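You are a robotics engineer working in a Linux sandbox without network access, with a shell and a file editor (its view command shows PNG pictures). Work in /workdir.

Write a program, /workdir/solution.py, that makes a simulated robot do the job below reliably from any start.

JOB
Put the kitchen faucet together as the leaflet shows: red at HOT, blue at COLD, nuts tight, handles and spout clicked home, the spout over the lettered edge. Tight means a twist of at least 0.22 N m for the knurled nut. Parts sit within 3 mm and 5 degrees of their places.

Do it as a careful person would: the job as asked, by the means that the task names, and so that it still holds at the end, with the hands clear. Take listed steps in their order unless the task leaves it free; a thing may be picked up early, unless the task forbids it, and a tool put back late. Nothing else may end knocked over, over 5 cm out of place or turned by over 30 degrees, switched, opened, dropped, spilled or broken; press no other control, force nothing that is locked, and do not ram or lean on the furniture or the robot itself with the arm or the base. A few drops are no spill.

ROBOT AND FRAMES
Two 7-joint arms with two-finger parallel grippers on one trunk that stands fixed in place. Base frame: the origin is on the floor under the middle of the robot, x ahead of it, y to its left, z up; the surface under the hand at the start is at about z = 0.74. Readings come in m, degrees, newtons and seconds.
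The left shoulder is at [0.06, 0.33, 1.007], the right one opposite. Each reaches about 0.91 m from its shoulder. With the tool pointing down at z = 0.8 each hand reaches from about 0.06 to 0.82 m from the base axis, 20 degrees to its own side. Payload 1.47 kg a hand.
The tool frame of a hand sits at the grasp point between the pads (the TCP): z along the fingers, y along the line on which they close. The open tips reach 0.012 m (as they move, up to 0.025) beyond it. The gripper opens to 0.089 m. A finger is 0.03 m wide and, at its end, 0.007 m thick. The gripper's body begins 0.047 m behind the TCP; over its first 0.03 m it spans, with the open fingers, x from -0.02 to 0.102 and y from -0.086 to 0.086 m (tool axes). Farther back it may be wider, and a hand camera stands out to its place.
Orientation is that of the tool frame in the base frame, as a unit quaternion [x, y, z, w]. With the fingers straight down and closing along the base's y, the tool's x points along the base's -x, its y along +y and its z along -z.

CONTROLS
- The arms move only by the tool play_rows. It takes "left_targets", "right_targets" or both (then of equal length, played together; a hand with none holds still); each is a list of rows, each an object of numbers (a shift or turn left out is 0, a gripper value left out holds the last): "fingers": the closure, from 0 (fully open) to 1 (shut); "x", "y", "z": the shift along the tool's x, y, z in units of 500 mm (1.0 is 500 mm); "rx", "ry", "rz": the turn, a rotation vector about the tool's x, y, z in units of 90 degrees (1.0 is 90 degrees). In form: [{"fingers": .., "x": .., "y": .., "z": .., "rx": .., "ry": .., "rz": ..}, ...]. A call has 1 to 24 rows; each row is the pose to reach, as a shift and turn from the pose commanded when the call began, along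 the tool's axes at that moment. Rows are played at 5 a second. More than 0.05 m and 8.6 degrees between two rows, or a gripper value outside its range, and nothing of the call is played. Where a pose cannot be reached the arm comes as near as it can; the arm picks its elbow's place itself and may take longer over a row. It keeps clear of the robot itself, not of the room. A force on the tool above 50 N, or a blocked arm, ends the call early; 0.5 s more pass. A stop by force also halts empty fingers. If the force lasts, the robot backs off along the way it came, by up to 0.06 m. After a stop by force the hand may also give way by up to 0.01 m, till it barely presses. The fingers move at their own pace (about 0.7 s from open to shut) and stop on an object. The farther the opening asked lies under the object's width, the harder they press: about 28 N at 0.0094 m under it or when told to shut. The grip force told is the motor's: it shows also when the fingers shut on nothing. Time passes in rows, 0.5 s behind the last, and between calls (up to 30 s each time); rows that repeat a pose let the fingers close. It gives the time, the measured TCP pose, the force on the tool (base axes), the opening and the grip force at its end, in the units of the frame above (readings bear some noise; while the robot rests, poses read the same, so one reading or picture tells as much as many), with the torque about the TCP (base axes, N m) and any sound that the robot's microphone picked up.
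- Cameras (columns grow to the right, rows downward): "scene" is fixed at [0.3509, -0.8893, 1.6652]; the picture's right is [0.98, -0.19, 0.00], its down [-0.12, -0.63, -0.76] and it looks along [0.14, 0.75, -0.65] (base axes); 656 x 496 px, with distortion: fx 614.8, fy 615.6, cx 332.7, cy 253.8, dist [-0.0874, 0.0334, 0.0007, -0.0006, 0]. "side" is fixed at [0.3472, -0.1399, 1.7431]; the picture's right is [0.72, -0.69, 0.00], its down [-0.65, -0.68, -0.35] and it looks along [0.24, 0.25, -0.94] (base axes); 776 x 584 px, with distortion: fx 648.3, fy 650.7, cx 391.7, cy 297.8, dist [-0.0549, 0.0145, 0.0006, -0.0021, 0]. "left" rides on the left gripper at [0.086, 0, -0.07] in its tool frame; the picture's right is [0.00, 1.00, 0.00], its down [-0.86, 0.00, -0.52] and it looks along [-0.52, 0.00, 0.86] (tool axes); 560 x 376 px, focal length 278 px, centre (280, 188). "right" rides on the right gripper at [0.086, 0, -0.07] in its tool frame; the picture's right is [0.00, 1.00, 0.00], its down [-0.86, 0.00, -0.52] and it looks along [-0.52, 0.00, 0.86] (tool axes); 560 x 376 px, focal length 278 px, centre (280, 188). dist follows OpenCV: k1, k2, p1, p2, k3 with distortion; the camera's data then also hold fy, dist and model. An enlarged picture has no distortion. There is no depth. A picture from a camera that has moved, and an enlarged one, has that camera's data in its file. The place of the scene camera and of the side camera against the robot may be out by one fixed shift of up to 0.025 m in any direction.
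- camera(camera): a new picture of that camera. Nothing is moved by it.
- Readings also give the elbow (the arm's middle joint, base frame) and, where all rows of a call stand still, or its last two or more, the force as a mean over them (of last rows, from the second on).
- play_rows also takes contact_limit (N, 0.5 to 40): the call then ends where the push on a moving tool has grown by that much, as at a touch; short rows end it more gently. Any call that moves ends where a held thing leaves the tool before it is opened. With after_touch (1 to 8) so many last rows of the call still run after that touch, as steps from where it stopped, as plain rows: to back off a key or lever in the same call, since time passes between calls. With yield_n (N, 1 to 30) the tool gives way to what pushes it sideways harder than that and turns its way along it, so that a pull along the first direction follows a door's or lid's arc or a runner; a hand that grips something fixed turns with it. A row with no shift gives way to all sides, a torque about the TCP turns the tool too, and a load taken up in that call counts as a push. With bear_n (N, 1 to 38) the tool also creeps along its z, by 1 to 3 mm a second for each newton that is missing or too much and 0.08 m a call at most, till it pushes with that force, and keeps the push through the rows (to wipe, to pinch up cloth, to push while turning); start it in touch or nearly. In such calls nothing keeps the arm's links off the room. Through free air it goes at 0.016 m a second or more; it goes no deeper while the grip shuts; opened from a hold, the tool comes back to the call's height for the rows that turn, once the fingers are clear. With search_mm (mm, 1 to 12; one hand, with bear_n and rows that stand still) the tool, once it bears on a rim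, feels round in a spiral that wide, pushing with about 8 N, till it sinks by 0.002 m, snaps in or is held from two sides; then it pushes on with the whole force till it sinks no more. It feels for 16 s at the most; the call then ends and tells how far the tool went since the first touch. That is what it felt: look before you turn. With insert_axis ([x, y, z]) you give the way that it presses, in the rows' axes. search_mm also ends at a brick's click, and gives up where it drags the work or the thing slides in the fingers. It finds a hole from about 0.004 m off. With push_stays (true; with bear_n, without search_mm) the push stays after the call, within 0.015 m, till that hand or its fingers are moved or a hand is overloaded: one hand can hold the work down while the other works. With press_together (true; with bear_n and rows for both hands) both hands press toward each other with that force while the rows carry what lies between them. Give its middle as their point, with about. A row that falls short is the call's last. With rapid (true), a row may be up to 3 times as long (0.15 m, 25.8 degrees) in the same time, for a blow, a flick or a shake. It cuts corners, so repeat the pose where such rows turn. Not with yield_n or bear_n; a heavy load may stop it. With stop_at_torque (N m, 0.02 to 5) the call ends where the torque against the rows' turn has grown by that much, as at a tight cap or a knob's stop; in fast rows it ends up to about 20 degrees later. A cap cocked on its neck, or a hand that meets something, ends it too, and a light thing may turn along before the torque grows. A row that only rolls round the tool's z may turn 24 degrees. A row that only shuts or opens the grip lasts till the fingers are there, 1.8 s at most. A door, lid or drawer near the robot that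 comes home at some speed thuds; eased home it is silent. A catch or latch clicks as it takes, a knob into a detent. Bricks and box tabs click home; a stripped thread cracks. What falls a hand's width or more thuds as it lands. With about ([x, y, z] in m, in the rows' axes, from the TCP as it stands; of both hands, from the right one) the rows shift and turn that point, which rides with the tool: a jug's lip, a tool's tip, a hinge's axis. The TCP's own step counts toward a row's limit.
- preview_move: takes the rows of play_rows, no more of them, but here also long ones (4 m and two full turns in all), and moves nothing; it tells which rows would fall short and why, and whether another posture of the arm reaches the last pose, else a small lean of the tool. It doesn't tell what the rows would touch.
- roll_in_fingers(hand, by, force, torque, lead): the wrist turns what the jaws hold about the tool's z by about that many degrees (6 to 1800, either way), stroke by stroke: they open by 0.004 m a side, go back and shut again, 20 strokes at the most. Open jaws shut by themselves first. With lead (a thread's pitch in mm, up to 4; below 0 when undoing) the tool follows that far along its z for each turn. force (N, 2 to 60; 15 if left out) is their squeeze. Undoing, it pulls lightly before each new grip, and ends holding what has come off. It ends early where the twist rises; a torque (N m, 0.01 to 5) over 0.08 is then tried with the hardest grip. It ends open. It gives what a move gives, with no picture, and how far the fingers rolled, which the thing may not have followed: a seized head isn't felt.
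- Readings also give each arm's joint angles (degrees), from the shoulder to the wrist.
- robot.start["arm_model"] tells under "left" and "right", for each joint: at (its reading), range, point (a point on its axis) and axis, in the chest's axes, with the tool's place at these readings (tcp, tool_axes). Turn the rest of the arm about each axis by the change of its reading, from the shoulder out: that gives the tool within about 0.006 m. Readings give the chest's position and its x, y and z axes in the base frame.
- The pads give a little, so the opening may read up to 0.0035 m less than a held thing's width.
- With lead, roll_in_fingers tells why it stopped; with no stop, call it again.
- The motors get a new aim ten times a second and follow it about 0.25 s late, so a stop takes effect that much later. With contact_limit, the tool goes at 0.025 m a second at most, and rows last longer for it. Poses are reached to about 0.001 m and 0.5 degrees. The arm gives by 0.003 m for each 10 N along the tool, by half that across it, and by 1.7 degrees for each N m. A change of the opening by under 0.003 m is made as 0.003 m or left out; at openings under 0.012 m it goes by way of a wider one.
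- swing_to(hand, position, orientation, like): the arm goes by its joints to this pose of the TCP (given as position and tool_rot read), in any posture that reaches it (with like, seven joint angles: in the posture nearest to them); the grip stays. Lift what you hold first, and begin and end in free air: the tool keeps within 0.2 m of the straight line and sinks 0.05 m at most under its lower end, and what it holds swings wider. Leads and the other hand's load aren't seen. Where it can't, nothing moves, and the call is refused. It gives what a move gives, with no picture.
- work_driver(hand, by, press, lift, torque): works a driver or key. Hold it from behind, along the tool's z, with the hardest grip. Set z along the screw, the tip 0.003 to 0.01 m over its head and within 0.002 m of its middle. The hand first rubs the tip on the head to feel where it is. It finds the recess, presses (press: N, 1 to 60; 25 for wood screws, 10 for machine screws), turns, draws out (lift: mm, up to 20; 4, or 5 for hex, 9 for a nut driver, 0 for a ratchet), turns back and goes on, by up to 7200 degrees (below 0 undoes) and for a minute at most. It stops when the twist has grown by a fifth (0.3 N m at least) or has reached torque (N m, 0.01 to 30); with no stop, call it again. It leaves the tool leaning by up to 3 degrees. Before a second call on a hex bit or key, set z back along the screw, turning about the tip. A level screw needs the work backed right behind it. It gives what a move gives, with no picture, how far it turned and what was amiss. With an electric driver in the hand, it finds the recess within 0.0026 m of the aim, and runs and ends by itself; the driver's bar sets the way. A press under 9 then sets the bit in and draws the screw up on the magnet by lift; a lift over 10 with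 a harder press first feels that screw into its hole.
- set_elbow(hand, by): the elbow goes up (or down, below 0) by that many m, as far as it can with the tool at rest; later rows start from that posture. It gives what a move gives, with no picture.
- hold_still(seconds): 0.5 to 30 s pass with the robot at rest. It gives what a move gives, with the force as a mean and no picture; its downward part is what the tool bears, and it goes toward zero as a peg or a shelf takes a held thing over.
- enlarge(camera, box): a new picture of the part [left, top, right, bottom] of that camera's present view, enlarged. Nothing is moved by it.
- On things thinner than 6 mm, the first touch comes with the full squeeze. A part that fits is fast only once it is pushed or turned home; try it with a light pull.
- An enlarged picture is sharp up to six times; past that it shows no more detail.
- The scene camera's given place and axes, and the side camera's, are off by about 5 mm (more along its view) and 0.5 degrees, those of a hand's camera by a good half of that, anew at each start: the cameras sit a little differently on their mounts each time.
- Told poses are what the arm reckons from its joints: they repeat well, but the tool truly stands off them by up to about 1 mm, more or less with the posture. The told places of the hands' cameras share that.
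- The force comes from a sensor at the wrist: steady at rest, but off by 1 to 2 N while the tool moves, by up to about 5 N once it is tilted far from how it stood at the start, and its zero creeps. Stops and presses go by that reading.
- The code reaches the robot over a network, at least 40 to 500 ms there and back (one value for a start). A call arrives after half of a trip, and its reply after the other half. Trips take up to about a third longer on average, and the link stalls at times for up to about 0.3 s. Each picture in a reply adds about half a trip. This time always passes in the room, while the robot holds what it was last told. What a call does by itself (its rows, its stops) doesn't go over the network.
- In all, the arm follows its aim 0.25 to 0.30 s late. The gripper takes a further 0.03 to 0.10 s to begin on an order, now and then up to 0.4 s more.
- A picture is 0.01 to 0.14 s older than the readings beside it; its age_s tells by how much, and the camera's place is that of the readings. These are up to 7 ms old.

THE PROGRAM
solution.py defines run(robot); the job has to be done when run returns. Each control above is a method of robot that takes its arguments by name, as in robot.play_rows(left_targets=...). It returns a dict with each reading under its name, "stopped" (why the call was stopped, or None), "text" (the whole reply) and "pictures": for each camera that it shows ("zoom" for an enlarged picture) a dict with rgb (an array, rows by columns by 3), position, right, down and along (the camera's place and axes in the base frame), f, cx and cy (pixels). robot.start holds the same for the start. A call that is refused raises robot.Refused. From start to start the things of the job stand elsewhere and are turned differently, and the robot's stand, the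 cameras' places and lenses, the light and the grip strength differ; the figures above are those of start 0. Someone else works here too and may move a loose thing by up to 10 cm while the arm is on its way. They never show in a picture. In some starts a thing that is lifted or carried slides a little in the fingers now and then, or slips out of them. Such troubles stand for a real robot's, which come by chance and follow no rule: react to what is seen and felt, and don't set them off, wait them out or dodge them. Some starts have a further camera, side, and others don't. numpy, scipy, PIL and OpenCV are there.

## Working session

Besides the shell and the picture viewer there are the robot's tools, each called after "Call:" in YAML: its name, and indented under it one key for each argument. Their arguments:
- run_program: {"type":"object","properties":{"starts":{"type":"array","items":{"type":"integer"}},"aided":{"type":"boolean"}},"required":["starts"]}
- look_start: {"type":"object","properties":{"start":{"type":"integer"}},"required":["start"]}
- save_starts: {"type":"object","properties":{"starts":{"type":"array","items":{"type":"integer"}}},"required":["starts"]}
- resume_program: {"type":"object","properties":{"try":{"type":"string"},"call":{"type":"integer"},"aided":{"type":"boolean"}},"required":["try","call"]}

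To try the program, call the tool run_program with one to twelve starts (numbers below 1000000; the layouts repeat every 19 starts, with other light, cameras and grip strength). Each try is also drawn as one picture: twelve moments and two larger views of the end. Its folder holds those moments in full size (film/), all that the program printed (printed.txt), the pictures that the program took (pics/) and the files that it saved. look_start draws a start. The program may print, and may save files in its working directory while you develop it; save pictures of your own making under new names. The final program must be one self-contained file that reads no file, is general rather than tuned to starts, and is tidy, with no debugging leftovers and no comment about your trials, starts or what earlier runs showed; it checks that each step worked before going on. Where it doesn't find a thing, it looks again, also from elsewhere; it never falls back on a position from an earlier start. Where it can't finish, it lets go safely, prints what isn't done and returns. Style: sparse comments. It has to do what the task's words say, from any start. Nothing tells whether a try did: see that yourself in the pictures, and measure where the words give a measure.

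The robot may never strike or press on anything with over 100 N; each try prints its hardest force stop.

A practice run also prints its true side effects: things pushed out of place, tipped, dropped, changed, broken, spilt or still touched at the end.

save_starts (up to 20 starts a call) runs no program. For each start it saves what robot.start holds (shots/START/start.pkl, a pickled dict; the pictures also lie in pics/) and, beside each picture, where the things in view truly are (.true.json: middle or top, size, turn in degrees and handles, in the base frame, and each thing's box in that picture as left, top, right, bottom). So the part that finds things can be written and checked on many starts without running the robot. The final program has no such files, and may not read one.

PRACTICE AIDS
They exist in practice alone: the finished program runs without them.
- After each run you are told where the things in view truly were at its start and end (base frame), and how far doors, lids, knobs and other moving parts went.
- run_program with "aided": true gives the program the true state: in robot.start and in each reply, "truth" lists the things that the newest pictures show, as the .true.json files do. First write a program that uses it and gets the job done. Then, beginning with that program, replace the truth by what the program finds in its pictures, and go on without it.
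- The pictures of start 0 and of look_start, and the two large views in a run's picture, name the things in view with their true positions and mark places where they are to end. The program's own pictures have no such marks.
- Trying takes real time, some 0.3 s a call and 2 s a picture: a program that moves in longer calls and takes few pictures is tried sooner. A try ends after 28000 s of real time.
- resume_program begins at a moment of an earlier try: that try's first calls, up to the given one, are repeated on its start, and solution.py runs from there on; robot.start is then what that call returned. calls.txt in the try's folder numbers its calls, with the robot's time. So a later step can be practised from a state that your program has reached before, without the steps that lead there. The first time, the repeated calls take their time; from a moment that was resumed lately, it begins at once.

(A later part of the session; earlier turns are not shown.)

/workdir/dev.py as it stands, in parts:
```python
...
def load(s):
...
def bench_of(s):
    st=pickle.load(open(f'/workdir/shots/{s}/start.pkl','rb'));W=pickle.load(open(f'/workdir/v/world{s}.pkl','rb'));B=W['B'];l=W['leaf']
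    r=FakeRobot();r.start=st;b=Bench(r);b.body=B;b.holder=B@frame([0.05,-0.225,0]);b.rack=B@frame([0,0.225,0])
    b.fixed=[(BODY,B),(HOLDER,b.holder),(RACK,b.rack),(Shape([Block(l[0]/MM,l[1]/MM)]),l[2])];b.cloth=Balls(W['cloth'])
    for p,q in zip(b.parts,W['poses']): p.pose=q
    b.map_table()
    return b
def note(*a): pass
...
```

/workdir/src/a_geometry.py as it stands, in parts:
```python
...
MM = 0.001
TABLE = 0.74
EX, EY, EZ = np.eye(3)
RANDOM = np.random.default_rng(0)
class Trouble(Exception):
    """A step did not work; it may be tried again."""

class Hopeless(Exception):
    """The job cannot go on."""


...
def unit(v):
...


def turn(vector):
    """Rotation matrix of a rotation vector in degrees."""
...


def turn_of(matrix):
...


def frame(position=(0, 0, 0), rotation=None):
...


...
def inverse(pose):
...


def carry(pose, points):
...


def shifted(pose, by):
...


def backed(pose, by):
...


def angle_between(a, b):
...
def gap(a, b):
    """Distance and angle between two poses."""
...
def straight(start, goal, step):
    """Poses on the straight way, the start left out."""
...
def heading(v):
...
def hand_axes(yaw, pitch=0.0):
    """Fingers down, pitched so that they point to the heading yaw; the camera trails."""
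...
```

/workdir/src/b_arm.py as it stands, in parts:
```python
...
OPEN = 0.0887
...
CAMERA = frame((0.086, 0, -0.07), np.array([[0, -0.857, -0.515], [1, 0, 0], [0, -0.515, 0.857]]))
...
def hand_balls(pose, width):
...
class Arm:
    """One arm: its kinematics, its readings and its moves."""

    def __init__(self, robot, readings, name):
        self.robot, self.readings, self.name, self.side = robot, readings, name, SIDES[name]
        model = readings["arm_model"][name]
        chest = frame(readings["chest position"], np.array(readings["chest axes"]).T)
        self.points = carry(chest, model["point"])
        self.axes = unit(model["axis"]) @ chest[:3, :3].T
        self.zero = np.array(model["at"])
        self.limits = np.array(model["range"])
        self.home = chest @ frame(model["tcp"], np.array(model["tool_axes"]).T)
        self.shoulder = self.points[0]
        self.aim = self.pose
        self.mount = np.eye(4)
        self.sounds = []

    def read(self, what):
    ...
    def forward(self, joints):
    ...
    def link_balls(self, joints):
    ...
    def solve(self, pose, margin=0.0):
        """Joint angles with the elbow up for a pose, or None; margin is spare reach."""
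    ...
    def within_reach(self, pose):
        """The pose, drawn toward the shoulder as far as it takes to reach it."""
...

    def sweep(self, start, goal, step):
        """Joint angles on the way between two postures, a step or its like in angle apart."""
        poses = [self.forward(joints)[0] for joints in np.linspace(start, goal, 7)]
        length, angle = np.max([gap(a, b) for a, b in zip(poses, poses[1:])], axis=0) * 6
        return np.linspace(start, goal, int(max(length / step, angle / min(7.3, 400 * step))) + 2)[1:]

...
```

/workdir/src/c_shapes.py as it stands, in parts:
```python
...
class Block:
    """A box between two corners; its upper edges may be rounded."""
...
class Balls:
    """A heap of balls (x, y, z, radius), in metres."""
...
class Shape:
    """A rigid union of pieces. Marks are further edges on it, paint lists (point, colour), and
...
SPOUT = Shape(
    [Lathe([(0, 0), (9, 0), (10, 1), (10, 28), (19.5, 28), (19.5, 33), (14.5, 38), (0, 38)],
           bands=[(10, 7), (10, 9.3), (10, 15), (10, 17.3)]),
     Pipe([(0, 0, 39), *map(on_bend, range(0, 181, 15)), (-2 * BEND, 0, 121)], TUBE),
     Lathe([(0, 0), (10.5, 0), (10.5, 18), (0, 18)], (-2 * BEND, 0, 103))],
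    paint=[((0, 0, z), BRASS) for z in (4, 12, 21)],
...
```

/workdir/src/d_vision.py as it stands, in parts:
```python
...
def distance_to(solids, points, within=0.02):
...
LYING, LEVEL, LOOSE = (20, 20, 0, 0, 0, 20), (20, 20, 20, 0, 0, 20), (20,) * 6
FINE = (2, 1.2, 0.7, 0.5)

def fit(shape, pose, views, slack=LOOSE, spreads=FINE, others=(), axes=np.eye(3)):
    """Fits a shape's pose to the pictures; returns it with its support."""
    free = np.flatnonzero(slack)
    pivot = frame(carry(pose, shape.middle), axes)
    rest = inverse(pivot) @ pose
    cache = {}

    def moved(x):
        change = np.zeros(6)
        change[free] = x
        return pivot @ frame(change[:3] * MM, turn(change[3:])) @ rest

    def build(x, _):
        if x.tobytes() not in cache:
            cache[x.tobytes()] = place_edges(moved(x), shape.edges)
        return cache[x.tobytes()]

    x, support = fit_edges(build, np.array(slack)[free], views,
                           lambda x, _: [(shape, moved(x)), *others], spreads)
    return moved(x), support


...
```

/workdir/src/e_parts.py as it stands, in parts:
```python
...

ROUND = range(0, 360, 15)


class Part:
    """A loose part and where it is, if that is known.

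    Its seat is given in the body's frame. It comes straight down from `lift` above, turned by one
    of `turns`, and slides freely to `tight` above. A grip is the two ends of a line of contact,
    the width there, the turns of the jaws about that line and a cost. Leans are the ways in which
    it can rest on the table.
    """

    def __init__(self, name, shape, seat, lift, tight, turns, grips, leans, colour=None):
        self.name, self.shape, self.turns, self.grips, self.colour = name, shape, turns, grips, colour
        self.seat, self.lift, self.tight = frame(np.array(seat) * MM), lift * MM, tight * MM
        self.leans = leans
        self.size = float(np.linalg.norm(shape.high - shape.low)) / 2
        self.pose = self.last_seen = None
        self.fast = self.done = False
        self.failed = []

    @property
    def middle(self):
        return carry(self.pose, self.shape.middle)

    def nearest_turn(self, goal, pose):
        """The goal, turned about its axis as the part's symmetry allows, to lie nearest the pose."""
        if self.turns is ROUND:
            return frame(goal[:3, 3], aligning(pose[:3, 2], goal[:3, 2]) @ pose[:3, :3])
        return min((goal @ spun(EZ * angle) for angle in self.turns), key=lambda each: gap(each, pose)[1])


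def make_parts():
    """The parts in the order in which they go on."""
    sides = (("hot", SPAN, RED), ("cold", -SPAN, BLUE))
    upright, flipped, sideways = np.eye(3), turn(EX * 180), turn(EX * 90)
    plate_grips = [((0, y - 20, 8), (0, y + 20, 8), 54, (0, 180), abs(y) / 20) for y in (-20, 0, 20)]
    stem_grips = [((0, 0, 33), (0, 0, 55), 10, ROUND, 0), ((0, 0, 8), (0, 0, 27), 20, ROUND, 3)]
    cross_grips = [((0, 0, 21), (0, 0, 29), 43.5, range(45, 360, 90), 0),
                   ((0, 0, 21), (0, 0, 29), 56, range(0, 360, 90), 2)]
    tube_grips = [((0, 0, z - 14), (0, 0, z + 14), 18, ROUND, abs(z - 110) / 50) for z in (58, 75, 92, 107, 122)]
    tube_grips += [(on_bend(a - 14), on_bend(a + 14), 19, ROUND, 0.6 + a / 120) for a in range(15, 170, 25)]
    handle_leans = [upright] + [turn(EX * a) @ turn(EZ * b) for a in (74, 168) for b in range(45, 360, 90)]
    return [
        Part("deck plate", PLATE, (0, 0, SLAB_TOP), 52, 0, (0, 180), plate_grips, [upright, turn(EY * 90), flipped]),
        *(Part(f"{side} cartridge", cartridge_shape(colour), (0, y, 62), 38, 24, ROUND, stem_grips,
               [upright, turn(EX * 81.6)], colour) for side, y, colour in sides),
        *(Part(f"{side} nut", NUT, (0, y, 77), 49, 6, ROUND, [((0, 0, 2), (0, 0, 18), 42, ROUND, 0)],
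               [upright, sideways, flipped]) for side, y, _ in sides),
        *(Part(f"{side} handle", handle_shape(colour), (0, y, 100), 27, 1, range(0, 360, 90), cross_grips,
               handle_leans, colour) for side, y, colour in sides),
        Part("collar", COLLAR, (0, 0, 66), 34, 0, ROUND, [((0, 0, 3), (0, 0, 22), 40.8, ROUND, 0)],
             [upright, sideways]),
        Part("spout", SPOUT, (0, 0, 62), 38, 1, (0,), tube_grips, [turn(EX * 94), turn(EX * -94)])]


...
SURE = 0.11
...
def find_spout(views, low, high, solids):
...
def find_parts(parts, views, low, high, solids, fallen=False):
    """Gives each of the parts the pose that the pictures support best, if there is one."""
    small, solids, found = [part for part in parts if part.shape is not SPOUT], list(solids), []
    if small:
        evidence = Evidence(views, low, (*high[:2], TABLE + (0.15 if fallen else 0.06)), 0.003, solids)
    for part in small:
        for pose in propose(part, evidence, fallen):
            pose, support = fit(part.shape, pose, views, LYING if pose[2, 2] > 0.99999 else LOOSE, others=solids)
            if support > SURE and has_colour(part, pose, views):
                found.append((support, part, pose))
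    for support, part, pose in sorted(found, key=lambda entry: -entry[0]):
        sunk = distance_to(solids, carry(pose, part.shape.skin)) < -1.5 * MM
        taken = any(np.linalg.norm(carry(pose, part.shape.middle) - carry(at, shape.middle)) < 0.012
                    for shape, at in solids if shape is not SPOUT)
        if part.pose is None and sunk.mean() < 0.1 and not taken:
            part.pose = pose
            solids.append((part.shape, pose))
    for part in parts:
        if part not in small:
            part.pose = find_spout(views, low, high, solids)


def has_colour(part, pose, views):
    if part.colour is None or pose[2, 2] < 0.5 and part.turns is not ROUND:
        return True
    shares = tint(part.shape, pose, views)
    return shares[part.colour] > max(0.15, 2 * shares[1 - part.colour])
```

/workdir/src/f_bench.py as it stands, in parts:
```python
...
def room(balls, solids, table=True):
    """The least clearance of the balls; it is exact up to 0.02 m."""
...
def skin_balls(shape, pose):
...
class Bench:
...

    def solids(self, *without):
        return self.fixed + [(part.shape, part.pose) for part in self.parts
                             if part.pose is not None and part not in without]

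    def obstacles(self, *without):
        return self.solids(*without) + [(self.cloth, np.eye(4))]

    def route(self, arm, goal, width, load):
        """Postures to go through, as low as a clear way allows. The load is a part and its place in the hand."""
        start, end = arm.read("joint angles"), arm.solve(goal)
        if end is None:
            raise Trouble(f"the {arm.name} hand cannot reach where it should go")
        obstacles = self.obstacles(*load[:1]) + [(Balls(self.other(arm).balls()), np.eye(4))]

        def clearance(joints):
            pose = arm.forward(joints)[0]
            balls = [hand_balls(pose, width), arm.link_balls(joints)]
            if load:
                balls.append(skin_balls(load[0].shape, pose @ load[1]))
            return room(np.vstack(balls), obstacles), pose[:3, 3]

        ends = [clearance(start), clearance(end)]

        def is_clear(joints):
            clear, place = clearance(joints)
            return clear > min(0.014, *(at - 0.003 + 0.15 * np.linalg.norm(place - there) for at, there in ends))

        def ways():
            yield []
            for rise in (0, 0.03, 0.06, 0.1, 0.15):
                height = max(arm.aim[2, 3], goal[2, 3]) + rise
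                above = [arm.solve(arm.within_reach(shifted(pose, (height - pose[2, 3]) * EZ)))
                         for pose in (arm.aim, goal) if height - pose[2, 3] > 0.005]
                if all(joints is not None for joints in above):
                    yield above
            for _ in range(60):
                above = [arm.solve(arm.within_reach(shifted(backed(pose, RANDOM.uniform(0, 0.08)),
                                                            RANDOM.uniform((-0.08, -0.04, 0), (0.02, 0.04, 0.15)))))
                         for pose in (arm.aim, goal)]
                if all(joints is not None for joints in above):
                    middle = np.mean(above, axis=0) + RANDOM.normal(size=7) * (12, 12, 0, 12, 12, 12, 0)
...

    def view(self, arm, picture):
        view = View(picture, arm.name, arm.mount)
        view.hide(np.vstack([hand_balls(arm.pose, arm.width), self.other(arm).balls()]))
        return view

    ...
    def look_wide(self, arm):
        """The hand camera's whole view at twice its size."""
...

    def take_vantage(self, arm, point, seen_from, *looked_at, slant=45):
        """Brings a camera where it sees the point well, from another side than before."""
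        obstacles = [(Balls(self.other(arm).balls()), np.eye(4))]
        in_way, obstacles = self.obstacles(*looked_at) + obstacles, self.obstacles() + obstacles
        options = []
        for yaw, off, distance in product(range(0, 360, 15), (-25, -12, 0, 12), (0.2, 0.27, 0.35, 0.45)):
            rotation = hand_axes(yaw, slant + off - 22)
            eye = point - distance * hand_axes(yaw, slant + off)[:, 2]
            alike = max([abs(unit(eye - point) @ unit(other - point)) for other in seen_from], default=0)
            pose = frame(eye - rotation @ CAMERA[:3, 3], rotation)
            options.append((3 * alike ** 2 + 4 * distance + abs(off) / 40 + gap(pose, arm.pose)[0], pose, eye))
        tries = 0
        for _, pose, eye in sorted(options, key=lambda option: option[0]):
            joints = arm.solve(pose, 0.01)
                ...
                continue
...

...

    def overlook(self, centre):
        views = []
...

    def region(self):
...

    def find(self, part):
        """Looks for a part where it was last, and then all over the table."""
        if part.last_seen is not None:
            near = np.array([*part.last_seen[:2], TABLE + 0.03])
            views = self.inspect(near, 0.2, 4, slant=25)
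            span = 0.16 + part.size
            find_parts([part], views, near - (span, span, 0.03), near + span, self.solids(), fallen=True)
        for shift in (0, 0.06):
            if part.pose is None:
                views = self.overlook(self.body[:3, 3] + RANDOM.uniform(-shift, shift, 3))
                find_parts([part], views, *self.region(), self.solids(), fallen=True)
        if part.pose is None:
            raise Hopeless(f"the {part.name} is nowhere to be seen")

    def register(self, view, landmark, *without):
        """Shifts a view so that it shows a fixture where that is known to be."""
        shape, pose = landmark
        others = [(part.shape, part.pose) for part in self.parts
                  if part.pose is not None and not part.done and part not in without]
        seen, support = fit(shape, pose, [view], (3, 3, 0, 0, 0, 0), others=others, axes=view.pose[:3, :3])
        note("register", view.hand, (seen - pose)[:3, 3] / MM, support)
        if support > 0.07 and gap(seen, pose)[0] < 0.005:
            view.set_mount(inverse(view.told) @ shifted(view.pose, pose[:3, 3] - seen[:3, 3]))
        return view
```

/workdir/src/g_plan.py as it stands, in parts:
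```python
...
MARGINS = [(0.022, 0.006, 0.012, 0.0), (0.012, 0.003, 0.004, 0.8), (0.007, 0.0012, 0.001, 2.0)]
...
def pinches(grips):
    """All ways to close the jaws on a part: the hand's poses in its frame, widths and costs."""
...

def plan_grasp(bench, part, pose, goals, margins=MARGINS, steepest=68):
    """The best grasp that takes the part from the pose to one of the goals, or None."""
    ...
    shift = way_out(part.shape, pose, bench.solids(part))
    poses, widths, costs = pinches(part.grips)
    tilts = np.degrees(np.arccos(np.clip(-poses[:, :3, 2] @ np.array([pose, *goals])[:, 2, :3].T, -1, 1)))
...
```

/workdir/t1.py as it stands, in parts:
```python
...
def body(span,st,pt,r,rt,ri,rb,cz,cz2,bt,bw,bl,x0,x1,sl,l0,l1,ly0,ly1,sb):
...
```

View /workdir/v/m.png

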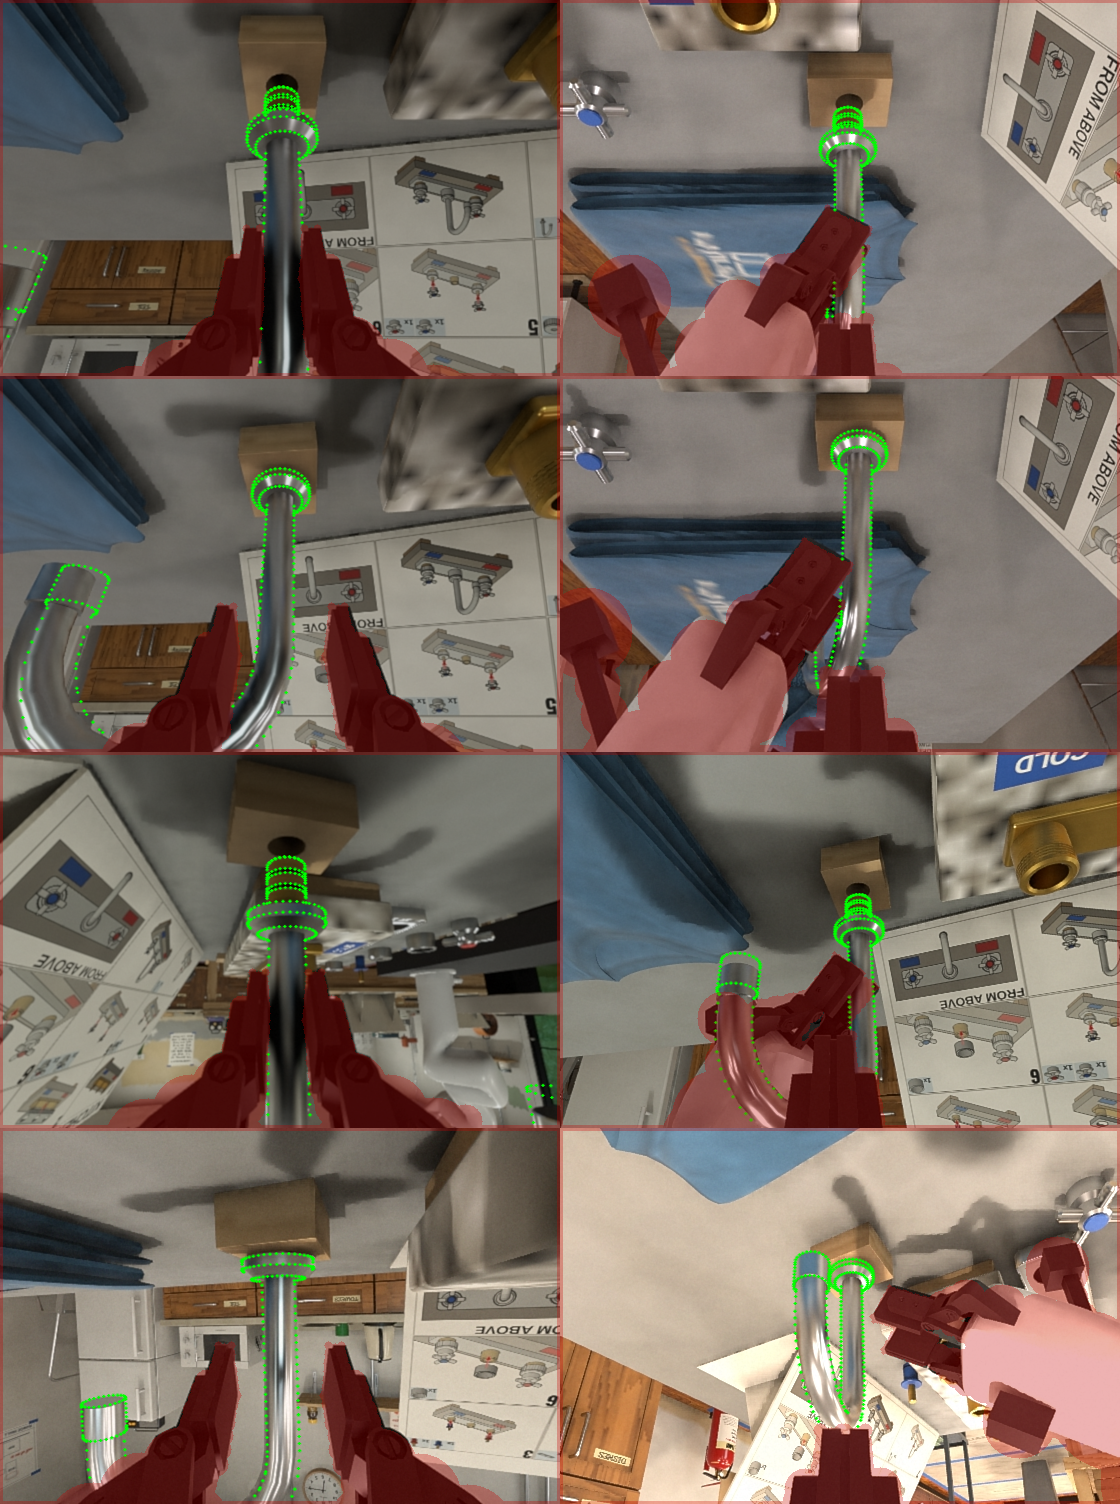

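```bash
cd /workdir; python - <<'E'
p='/workdir/src/b_arm.py';s=open(p).read()
a=s.index('    def sweep(self')
s=s[:a]+'''    def sweep(self, way, step):
        """Joint angles along a list of postures, a step or its like in angle apart."""
        postures = []
        for start, goal in zip(way, way[1:]):
            poses = [self.forward(joints)[0] for joints in np.linspace(start, goal, 7)]
            length, angle = np.max([gap(a, b) for a, b in zip(poses, poses[1:])], axis=0) * 6
            postures += list(np.linspace(start, goal, int(max(length, angle / 200) / step) + 2)[1:])
        return postures

    def call(self, control, **arguments):
        reply = getattr(self.robot, control)(**arguments)
        self.readings.update(reply)
        self.snaps += "snap" in str(reply.get("heard"))
        if self.load:
            self.check_hold(reply.get("stopped") or "")
        return reply

    def check_hold(self, stopped):
        part, before, self.gripped = self.load, self.gripped, self.width
        part.pose = self.pose @ self.held
        if "left the tool" in stopped or self.width < 0.003:
            self.load, part.lost = None, True
            raise Trouble(f"the {part.name} slipped out of the fingers")
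        if abs(self.width - before) > 0.004:
            raise Trouble(f"the {part.name} has turned in the fingers")

    def play(self, poses, width=None, **options):
        """Plays poses as rows; returns why the call was stopped, if it was."""
        rows = []
        for pose in poses:
            step = inverse(self.aim) @ pose
            values = np.r_[step[:3, 3] / 0.5, turn_of(step) / 90]
            rows.append(dict(zip(("x", "y", "z", "rx", "ry", "rz"), map(float, values))))
            if width is not None:
                rows[-1]["fingers"] = float(np.clip(1 - width / OPEN, 0, 1))
        stopped = self.call("play_rows", **{self.name + "_targets": rows}, **options)["stopped"]
        self.aim = poses[-1]
        if stopped or "bear_n" in options:
            self.settle()
        return stopped

    def follow(self, poses, width=None, **options):
        """Goes through the poses and comes to rest; later moves count from where the hand truly is."""
        poses = poses + poses[-1:] * 2
        for first in range(0, len(poses) - 2, 21):
            stopped = self.play(poses[first:first + (23 if len(poses) - first < 24 else 21)], width, **options)
            if stopped:
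                return stopped
        self.aim = self.pose
        return None

    def move(self, goal, touch=None):
        """A straight move, which ends at a touch of that many newtons."""
        return self.follow(straight(self.aim, goal, 0.012), **({"contact_limit": touch} if touch else {}))

    def reach(self, goal, touch=None):
        """A straight move that makes up for what the hand fell short."""
        for _ in range(3):
            stopped = self.move(goal, touch)
            if stopped or gap(self.pose, goal)[0] < 0.5 * MM and gap(self.pose, goal)[1] < 0.4:
                return stopped
        return None

    def swing(self, goal):
        """Goes by the joints, which restores the posture with the elbow up."""
        quaternion = Rotation.from_matrix(goal[:3, :3]).as_quat()
        self.call("swing_to", hand=self.name, position=goal[:3, 3].tolist(),
                  orientation=quaternion.tolist(), like=self.solve(goal).tolist())
        self.settle()

    def settle(self):
        self.call("hold_still", seconds=0.5)
        self.aim = self.pose

    def grip(self, width):
        self.play([self.aim], width)
        self.settle()

    def push(self, by, limit, zero, home=None):
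        """Goes down (up, if `by` is negative) in steps, steering against the arm's give.

        It ends after that way, at the limit of force, at a snap, or once it bears hard below the
        height `home`. The force is counted from `zero`. Returns how far it went.
        """
        line, snaps, way = self.pose, self.snaps, np.sign(by)
        height, sliding = line[2, 3], 0.0
        for _ in range(60):
            force, before, height = self.read("mean force") - zero, height, self.pose[2, 3]
            sliding = force[2] if before - height > 0.002 else sliding
            note("  push", (self.pose[:3, 3] - line[:3, 3]) / MM, force, self.read("torque"), self.snaps - snaps)
            if way * force[2] > limit or way * (line[2, 3] - height) > abs(by) or self.snaps > snaps:
                break
            if home and height < home and force[2] > sliding + 9:
                break
            line = shifted(line, force * (0.1 * MM, 0.1 * MM, 0))
            step = 0.8 * (line - self.pose)[:3, 3] * (1, 1, 0) - way * 0.003 * EZ
            rotation = turn(0.8 * turn_of(line[:3, :3] @ self.pose[:3, :3].T)) @ self.aim[:3, :3]
            if self.play([frame(self.aim[:3, 3] + step, rotation)] * 3):
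                break
        self.move(self.pose)
        return abs(line[2, 3] - self.pose[2, 3])


'''
s=s.replace('''        self.sounds = []
''','''        self.snaps = 0
        self.load = self.held = self.gripped = None
''')
s=s.replace('''    """One arm: its kinematics, its readings and its moves."""''','''    """One arm: its kinematics, readings and moves. Its load is a part, `held` that part's pose in the hand."""''')
open(p,'w').write(s)

p='/workdir/src/d_vision.py';s=open(p).read()
s=s.replace('''others=(), axes=np.eye(3)):
    """Fits a shape's pose to the pictures; returns it with its support."""
    free = np.flatnonzero(slack)
    pivot = frame(carry(pose, shape.middle), axes)''','''others=(), pivot=None):
    """Fits a shape's pose to the pictures; returns it with its support. The slack is along the pivot's axes."""
    free = np.flatnonzero(slack)
    pivot = frame(carry(pose, shape.middle)) if pivot is None else pivot''')
open(p,'w').write(s)

p='/workdir/src/e_parts.py';s=open(p).read()
s=s.replace('''        self.pose = self.last_seen = None
        self.fast = self.done = False
''','''        self.pose, self.lost, self.fast, self.done = None, True, False, False
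''')
s=s.replace("if part.pose is None and sunk.mean() < 0.1 and not taken:\n            part.pose = pose","if part.lost and sunk.mean() < 0.1 and not taken:\n            part.pose, part.lost = pose, False")
s=s.replace('''        if part not in small:
            part.pose = find_spout(views, low, high, solids)''','''        pose = None if part in small else find_spout(views, low, high, solids)
        if pose is not None:
            part.pose, part.lost = pose, False''')
s=s.replace('''    """A loose part and where it is, if that is known.
''','''    """A loose part and where it is or, if it is lost, where it was last.
''')
s=s.replace('''def has_colour(''','''def fit_on_axis(part, pose, views, others, rises=(0,)):
    """Fits the turn of a part that stands on or in something, from several starts."""
    starts = product(rises, (0, -6, 6, -12, 12) if part.shape is SPOUT else (0,))
    fits = [fit(part.shape, frame(pose[:3, 3] + rise * EZ, turn(EZ * yaw) @ pose[:3, :3]), views,
                (0, 0, 0, 0, 0, 20), (3, *FINE), others, frame(pose[:3, 3])) for rise, yaw in starts]
    return max(fits, key=lambda each: each[1])


def has_colour(''')
s=s.replace('''    handle_leans =''','''    handle_leans =''')
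s=s.replace('''class Part:''','''LOW_GRIPS = [((0, 0, 42), (0, 0, 66), 18, ROUND, 0)]


class Part:''').replace('''ROUND = range(0, 360, 15)


LOW''','''ROUND = range(0, 360, 15)
LOW''')
open(p,'w').write(s)

p='/workdir/src/g_plan.py';s=open(p).read()
s=s.replace("margins=MARGINS, steepest=68):","margins=MARGINS, steepest=68, grips=None):").replace("pinches(part.grips)","pinches(grips or part.grips)")
open(p,'w').write(s)

p='/workdir/src/f_bench.py';s=open(p).read()
a=s.index('    def solids(self');b=s.index('    def view(self')
s=s[:a]+'''    def solids(self, *without):
        return self.fixed + [(part.shape, part.pose) for part in self.parts if not (part.lost or part in without)]

    def obstacles(self, *without):
        """The solids, the cloth, and the space in which a lost part may be."""
        unsure = [(Shape([Block((-220, -220, 0), (220, 220, 100 + 1.3 * part.size / MM))]),
                   frame([*part.middle[:2], TABLE])) for part in self.parts if part.lost and part.pose is not None]
        return self.solids(*without) + unsure + [(self.cloth, np.eye(4))]

    def route(self, arm, goal, width):
        """Postures to go through, as low as a clear way allows."""
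        start, end = arm.read("joint angles"), arm.solve(goal)
        if end is None:
            raise Trouble(f"the {arm.name} hand cannot reach where it should go")
        obstacles = self.obstacles(arm.load) + [(Balls(self.other(arm).balls()), np.eye(4))]

        def clearance(joints):
            pose = arm.forward(joints)[0]
            balls = [hand_balls(pose, width), arm.link_balls(joints)]
            if arm.load:
                balls.append(skin_balls(arm.load.shape, pose @ arm.held))
            return room(np.vstack(balls), obstacles), pose[:3, 3]

        ends = [clearance(start), clearance(end)]

        def is_clear(joints):
            clear, place = clearance(joints)
            return clear > min(0.014, *(at - 0.003 + 0.15 * np.linalg.norm(place - there) for at, there in ends))

        def ways():
            yield []
            for rise in (0, 0.03, 0.06, 0.1, 0.15):
                height = max(arm.aim[2, 3], goal[2, 3]) + rise
                above = [arm.solve(arm.within_reach(shifted(pose, (height - pose[2, 3]) * EZ)))
                         for pose in (arm.aim, goal) if height - pose[2, 3] > 0.005]
                if all(joints is not None for joints in above):
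                    yield above
            for _ in range(60):
                above = [arm.solve(arm.within_reach(shifted(backed(pose, RANDOM.uniform(0, 0.08)),
                                                            RANDOM.uniform((-0.08, -0.04, 0), (0.02, 0.04, 0.15)))))
                         for pose in (arm.aim, goal)]
                if all(joints is not None for joints in above):
                    middle = np.mean(above, axis=0) + RANDOM.normal(size=7) * (12, 12, 0, 12, 12, 12, 0)
                    yield [above[0], middle, above[1]]

        for way in ways():
            if all(map(is_clear, arm.sweep([start, *way, end], 0.018))):
                return [start, *way, end]
        raise Trouble(f"no clear way for the {arm.name} hand")

    def travel(self, arm, goal, width=None):
        """Goes through free air, slowly at both ends; the jaws go to the width on the way, if one is given."""
        postures = arm.sweep(self.route(arm, goal, max(arm.width, width or 0)), 0.005)
        index, poses = -1, []
        while index < len(postures) - 1:
            index += int(np.clip(2 + min(index, len(postures) - index) / 4, 2, 6 if arm.load else 7))
            poses.append(arm.forward(postures[min(index, len(postures) - 1)])[0])
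        stopped = arm.follow(poses, width)
        note("travel", arm.name, len(poses), arm.read("joint angles"), arm.solve(goal), gap(arm.pose, goal)[0] / MM)
        if stopped:
            raise Blocked(f"the {arm.name} hand was stopped on its way")
        if gap(arm.pose, goal)[0] > 0.008 or gap(arm.pose, goal)[1] > 3:
            raise Trouble(f"the {arm.name} hand fell short")

    def parked(self, arm):
        return frame((0.3, arm.side * 0.47, 1.05), hand_axes(arm.side * 120))

    def park(self, arm):
        if gap(arm.pose, self.parked(arm))[0] > 0.02:
            self.travel(arm, self.parked(arm), 0)

'''+s[b:]
a=s.index('    def take_vantage');b=s.index('    def overlook')
s=s[:a]+'''    def take_vantage(self, arm, points, radius, seen_from, part, slant):
        """Brings a camera where it sees the points of a part well, from another side than before."""
        other, middle = [(Balls(self.other(arm).balls()), np.eye(4))], np.mean(points, axis=0)
        options = []
        for yaw, off, farther in product(range(0, 360, 15), (-25, -12, 0, 12), (0, 0.07, 0.15, 0.25)):
            rotation = hand_axes(yaw, slant + off - 22)
            eye = middle - (0.14 + min(1.2 * radius, 0.16) + farther) * hand_axes(yaw, slant + off)[:, 2]
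            pose = frame(eye - rotation @ CAMERA[:3, 3], rotation)
            if np.linalg.norm(backed(pose, 0.247)[:3, 3] - arm.shoulder) < 0.715:
                sights = np.vstack([np.linspace(point + 0.03 * unit(eye - point), eye, 16) for point in points])
                hidden = distance_to(self.solids(part) + other, sights).reshape(-1, 16).min(1) < 0.008
                alike = max([abs(unit(eye - middle) @ unit(before - middle)) for before in seen_from], default=0)
                if not hidden.all():
                    options.append((3 * (alike ** 2 + hidden.sum()) + 4 * farther + abs(off) / 40
                                    + gap(pose, arm.pose)[0], pose))
        obstacles, tries = self.obstacles() + other, 0
        for _, pose in sorted(options, key=lambda option: option[0]):
            joints = arm.solve(pose, 0.01)
            if joints is None or tries == 4:
                continue
            if room(np.vstack([hand_balls(pose, 0), arm.link_balls(joints)]) + (0, 0, 0, 0.025), obstacles) > 0.015:
                try:
                    self.travel(arm, pose, 0)
                    return True
                except Trouble:
                    tries += 1
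        return False

'''+s[b:]
a=s.index('    def find(self');b=s.index('    def register')
s=s[:a]+'''    def find(self, part):
        """Looks for a lost part near where it was last, and then all over the table."""
        if part.pose is not None:
            near, span, views = np.array([*part.middle[:2], TABLE + 0.03]), 0.16 + part.size, []
            arm = min(self.arms, key=lambda arm: np.linalg.norm(arm.shoulder - near))
            self.park(self.other(arm))
            while len(views) < 4 and self.take_vantage(arm, [near], span, [view.eye for view in views], part, 25):
                views.append(self.look_wide(arm))
            note("search", part, part.pose, 0.0, views)
            if views and not self.found_in_place(part, views):
                find_parts([part], views, near - (span, span, 0.03), near + span, self.solids(), fallen=True)
        for shift in (0, 0.06):
            if part.lost:
                views = self.overlook(self.body[:3, 3] + RANDOM.uniform(-shift, shift, 3))
                note("overlook", part, part.pose, 0.0, views)
                find_parts([part], views, *self.region(), self.solids(), fallen=True)
        if part.lost:
            raise Hopeless(f"the {part.name} is nowhere to be seen")
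        note("found", part, part.pose, 0.0, [])

    def found_in_place(self, part, views):
        """Tries the places where a part is likeliest: where it was, and on its seat."""
        seat = part.nearest_turn(self.body @ part.seat, part.pose)
        starts = [part.pose, seat, shifted(seat, part.tight * EZ)]
        pose, support = max((fit(part.shape, start, views, LOOSE, (4, 3, *FINE), self.solids()) for start in starts),
                            key=lambda each: each[1])
        note("in place", part, pose, support, [])
        if support > SURE + 0.08 and has_colour(part, pose, views):
            part.pose, part.lost = pose, False
        return not part.lost

'''+s[b:]
s=s.replace('''    def register(self, view, landmark, *without):''','''    def register(self, view, landmark):''')
s=s.replace('''        others = [(part.shape, part.pose) for part in self.parts
                  if part.pose is not None and not part.done and part not in without]
        seen, support = fit(shape, pose, [view], (3, 3, 0, 0, 0, 0), others=others, axes=view.pose[:3, :3])''','''        others = [(part.shape, part.pose) for part in self.parts if not (part.lost or part.done)]
        seen, support = fit(shape, pose, [view], (3, 3, 0, 0, 0, 0), others=others, pivot=view.pose)''')
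open(p,'w').write(s)

p='/workdir/src/a_geometry.py';s=open(p).read()
s=s.replace('''class Hopeless(''','''class Blocked(Exception):
    """An arm has met something on a way that was thought to be free."""


class Hopeless(''')
open(p,'w').write(s)

p='/workdir/dev.py';s=open(p).read()
s=s.replace("for p,q in zip(b.parts,W['poses']): p.pose=q","for p,q in zip(b.parts,W['poses']): p.pose=q;p.lost=False")
open(p,'w').write(s)
E
cat > t22.py <<'E'
from dev import *
for s in map(int,sys.argv[1:]):
    b=bench_of(s);txt=f'{s}:';t0=time.time()
    for p in b.parts[:-1]: p.pose=b.body@p.seat
    p=b.parts[-1]
    for yaw in (30,75,105,150):
        p.pose=frame(b.holder[:3,3],turn(EZ*yaw))
        g=plan_grasp(b,p,p.pose,[b.body@p.seat],grips=LOW_GRIPS)
        txt+=' | NONE' if g is None else ' | %s%.0f+%.0f az%.0f %s'%(g.arm.name[0],angle_between((p.pose@g.pinch)[:3,2],-EZ),(g.opening-g.width)/MM,heading(g.pinch[:,2]),np.round(carry(g.pinch,EZ*0.022)/MM).astype(int).tolist())
    print(txt,'%.0fs'%(time.time()-t0),flush=True)
E
./par.sh t22.py
```

```text
0: | r30+22 az60 [1, 2, 50] | l30+22 az-105 [2, 6, 48] | l30+22 az-120 [3, 5, 48] | r30+7 az120 [4, -6, 51] 9s
1: | r30+22 az-60 [1, -2, 50] | r30+22 az-60 [1, -2, 50] | r30+22 az-60 [1, -2, 50] | r30+22 az-60 [1, -2, 50] 6s
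2: | r30+22 az60 [1, 2, 50] | NONE | NONE | NONE 19s
3: | r30+22 az-60 [1, -2, 50] | r30+22 az-75 [1, -2, 50] | r30+22 az-90 [0, -3, 50] | r30+22 az-90 [0, -3, 50] 6s
4: | r30+22 az60 [1, 2, 50] | l30+22 az-105 [2, 6, 48] | l30+22 az-120 [4, 6, 51] | r30+7 az120 [4, -6, 51] 9s
5: | r30+22 az-60 [1, -2, 50] | r30+22 az-60 [1, -2, 50] | r30+22 az-60 [1, -2, 50] | r30+22 az-60 [1, -2, 50] 5s
6: | r30+22 az-60 [1, -2, 50] | r30+22 az-75 [1, -2, 50] | r30+22 az-75 [1, -2, 50] | r30+22 az-75 [1, -2, 50] 5s
7: | r30+22 az-60 [1, -2, 50] | r30+22 az-75 [1, -2, 50] | r30+22 az-75 [1, -2, 50] | r30+22 az-75 [1, -2, 50] 5s
8: | r30+22 az-60 [1, -2, 50] | r30+22 az-75 [1, -2, 50] | r30+22 az-75 [1, -2, 50] | r30+22 az-75 [1, -2, 50] 6s
9: | r30+22 az-60 [1, -2, 50] | r30+22 az-75 [1, -2, 50] | r30+22 az-90 [0, -3, 50] | r30+22 az-90 [0, -3, 50] 6s
10: | r30+22 az60 [1, 2, 50] | l30+12 az-105 [2, 6, 48] | l45+22 az-105 [0, 1, 55] | NONE 12s
11: | r30+22 az-60 [1, -2, 50] | r30+22 az-60 [1, -2, 50] | r30+22 az-60 [1, -2, 50] | r30+22 az-60 [1, -2, 50] 6s
12: | r30+22 az-60 [1, -2, 50] | r30+22 az-75 [1, -2, 50] | r30+22 az-90 [0, -3, 50] | r30+22 az-90 [0, -3, 50] 6s
13: | r30+22 az60 [1, 2, 50] | NONE | NONE | NONE 20s
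14: | r30+22 az-60 [1, -2, 50] | r30+22 az-75 [1, -2, 50] | r30+22 az-90 [0, -3, 50] | r30+22 az-90 [0, -3, 50] 5s
15: | r30+22 az-60 [1, -2, 50] | r30+22 az-75 [1, -2, 50] | r30+22 az-90 [0, -3, 50] | r30+22 az-90 [0, -3, 50] 5s
16: | r30+22 az-60 [1, -2, 50] | r30+22 az-75 [1, -2, 50] | r30+22 az-75 [1, -2, 50] | r30+22 az-75 [1, -2, 50] 6s
17: | r30+22 az60 [1, 2, 50] | l30+22 az-90 [0, -3, 50] | l30+22 az-90 [0, -3, 50] | l45+22 az-120 [-4, -6, 58] 7s
18: | r30+22 az60 [1, 2, 50] | l30+22 az-90 [0, -3, 50] | l30+22 az-120 [0, 0, 55] | NONE 13s
```

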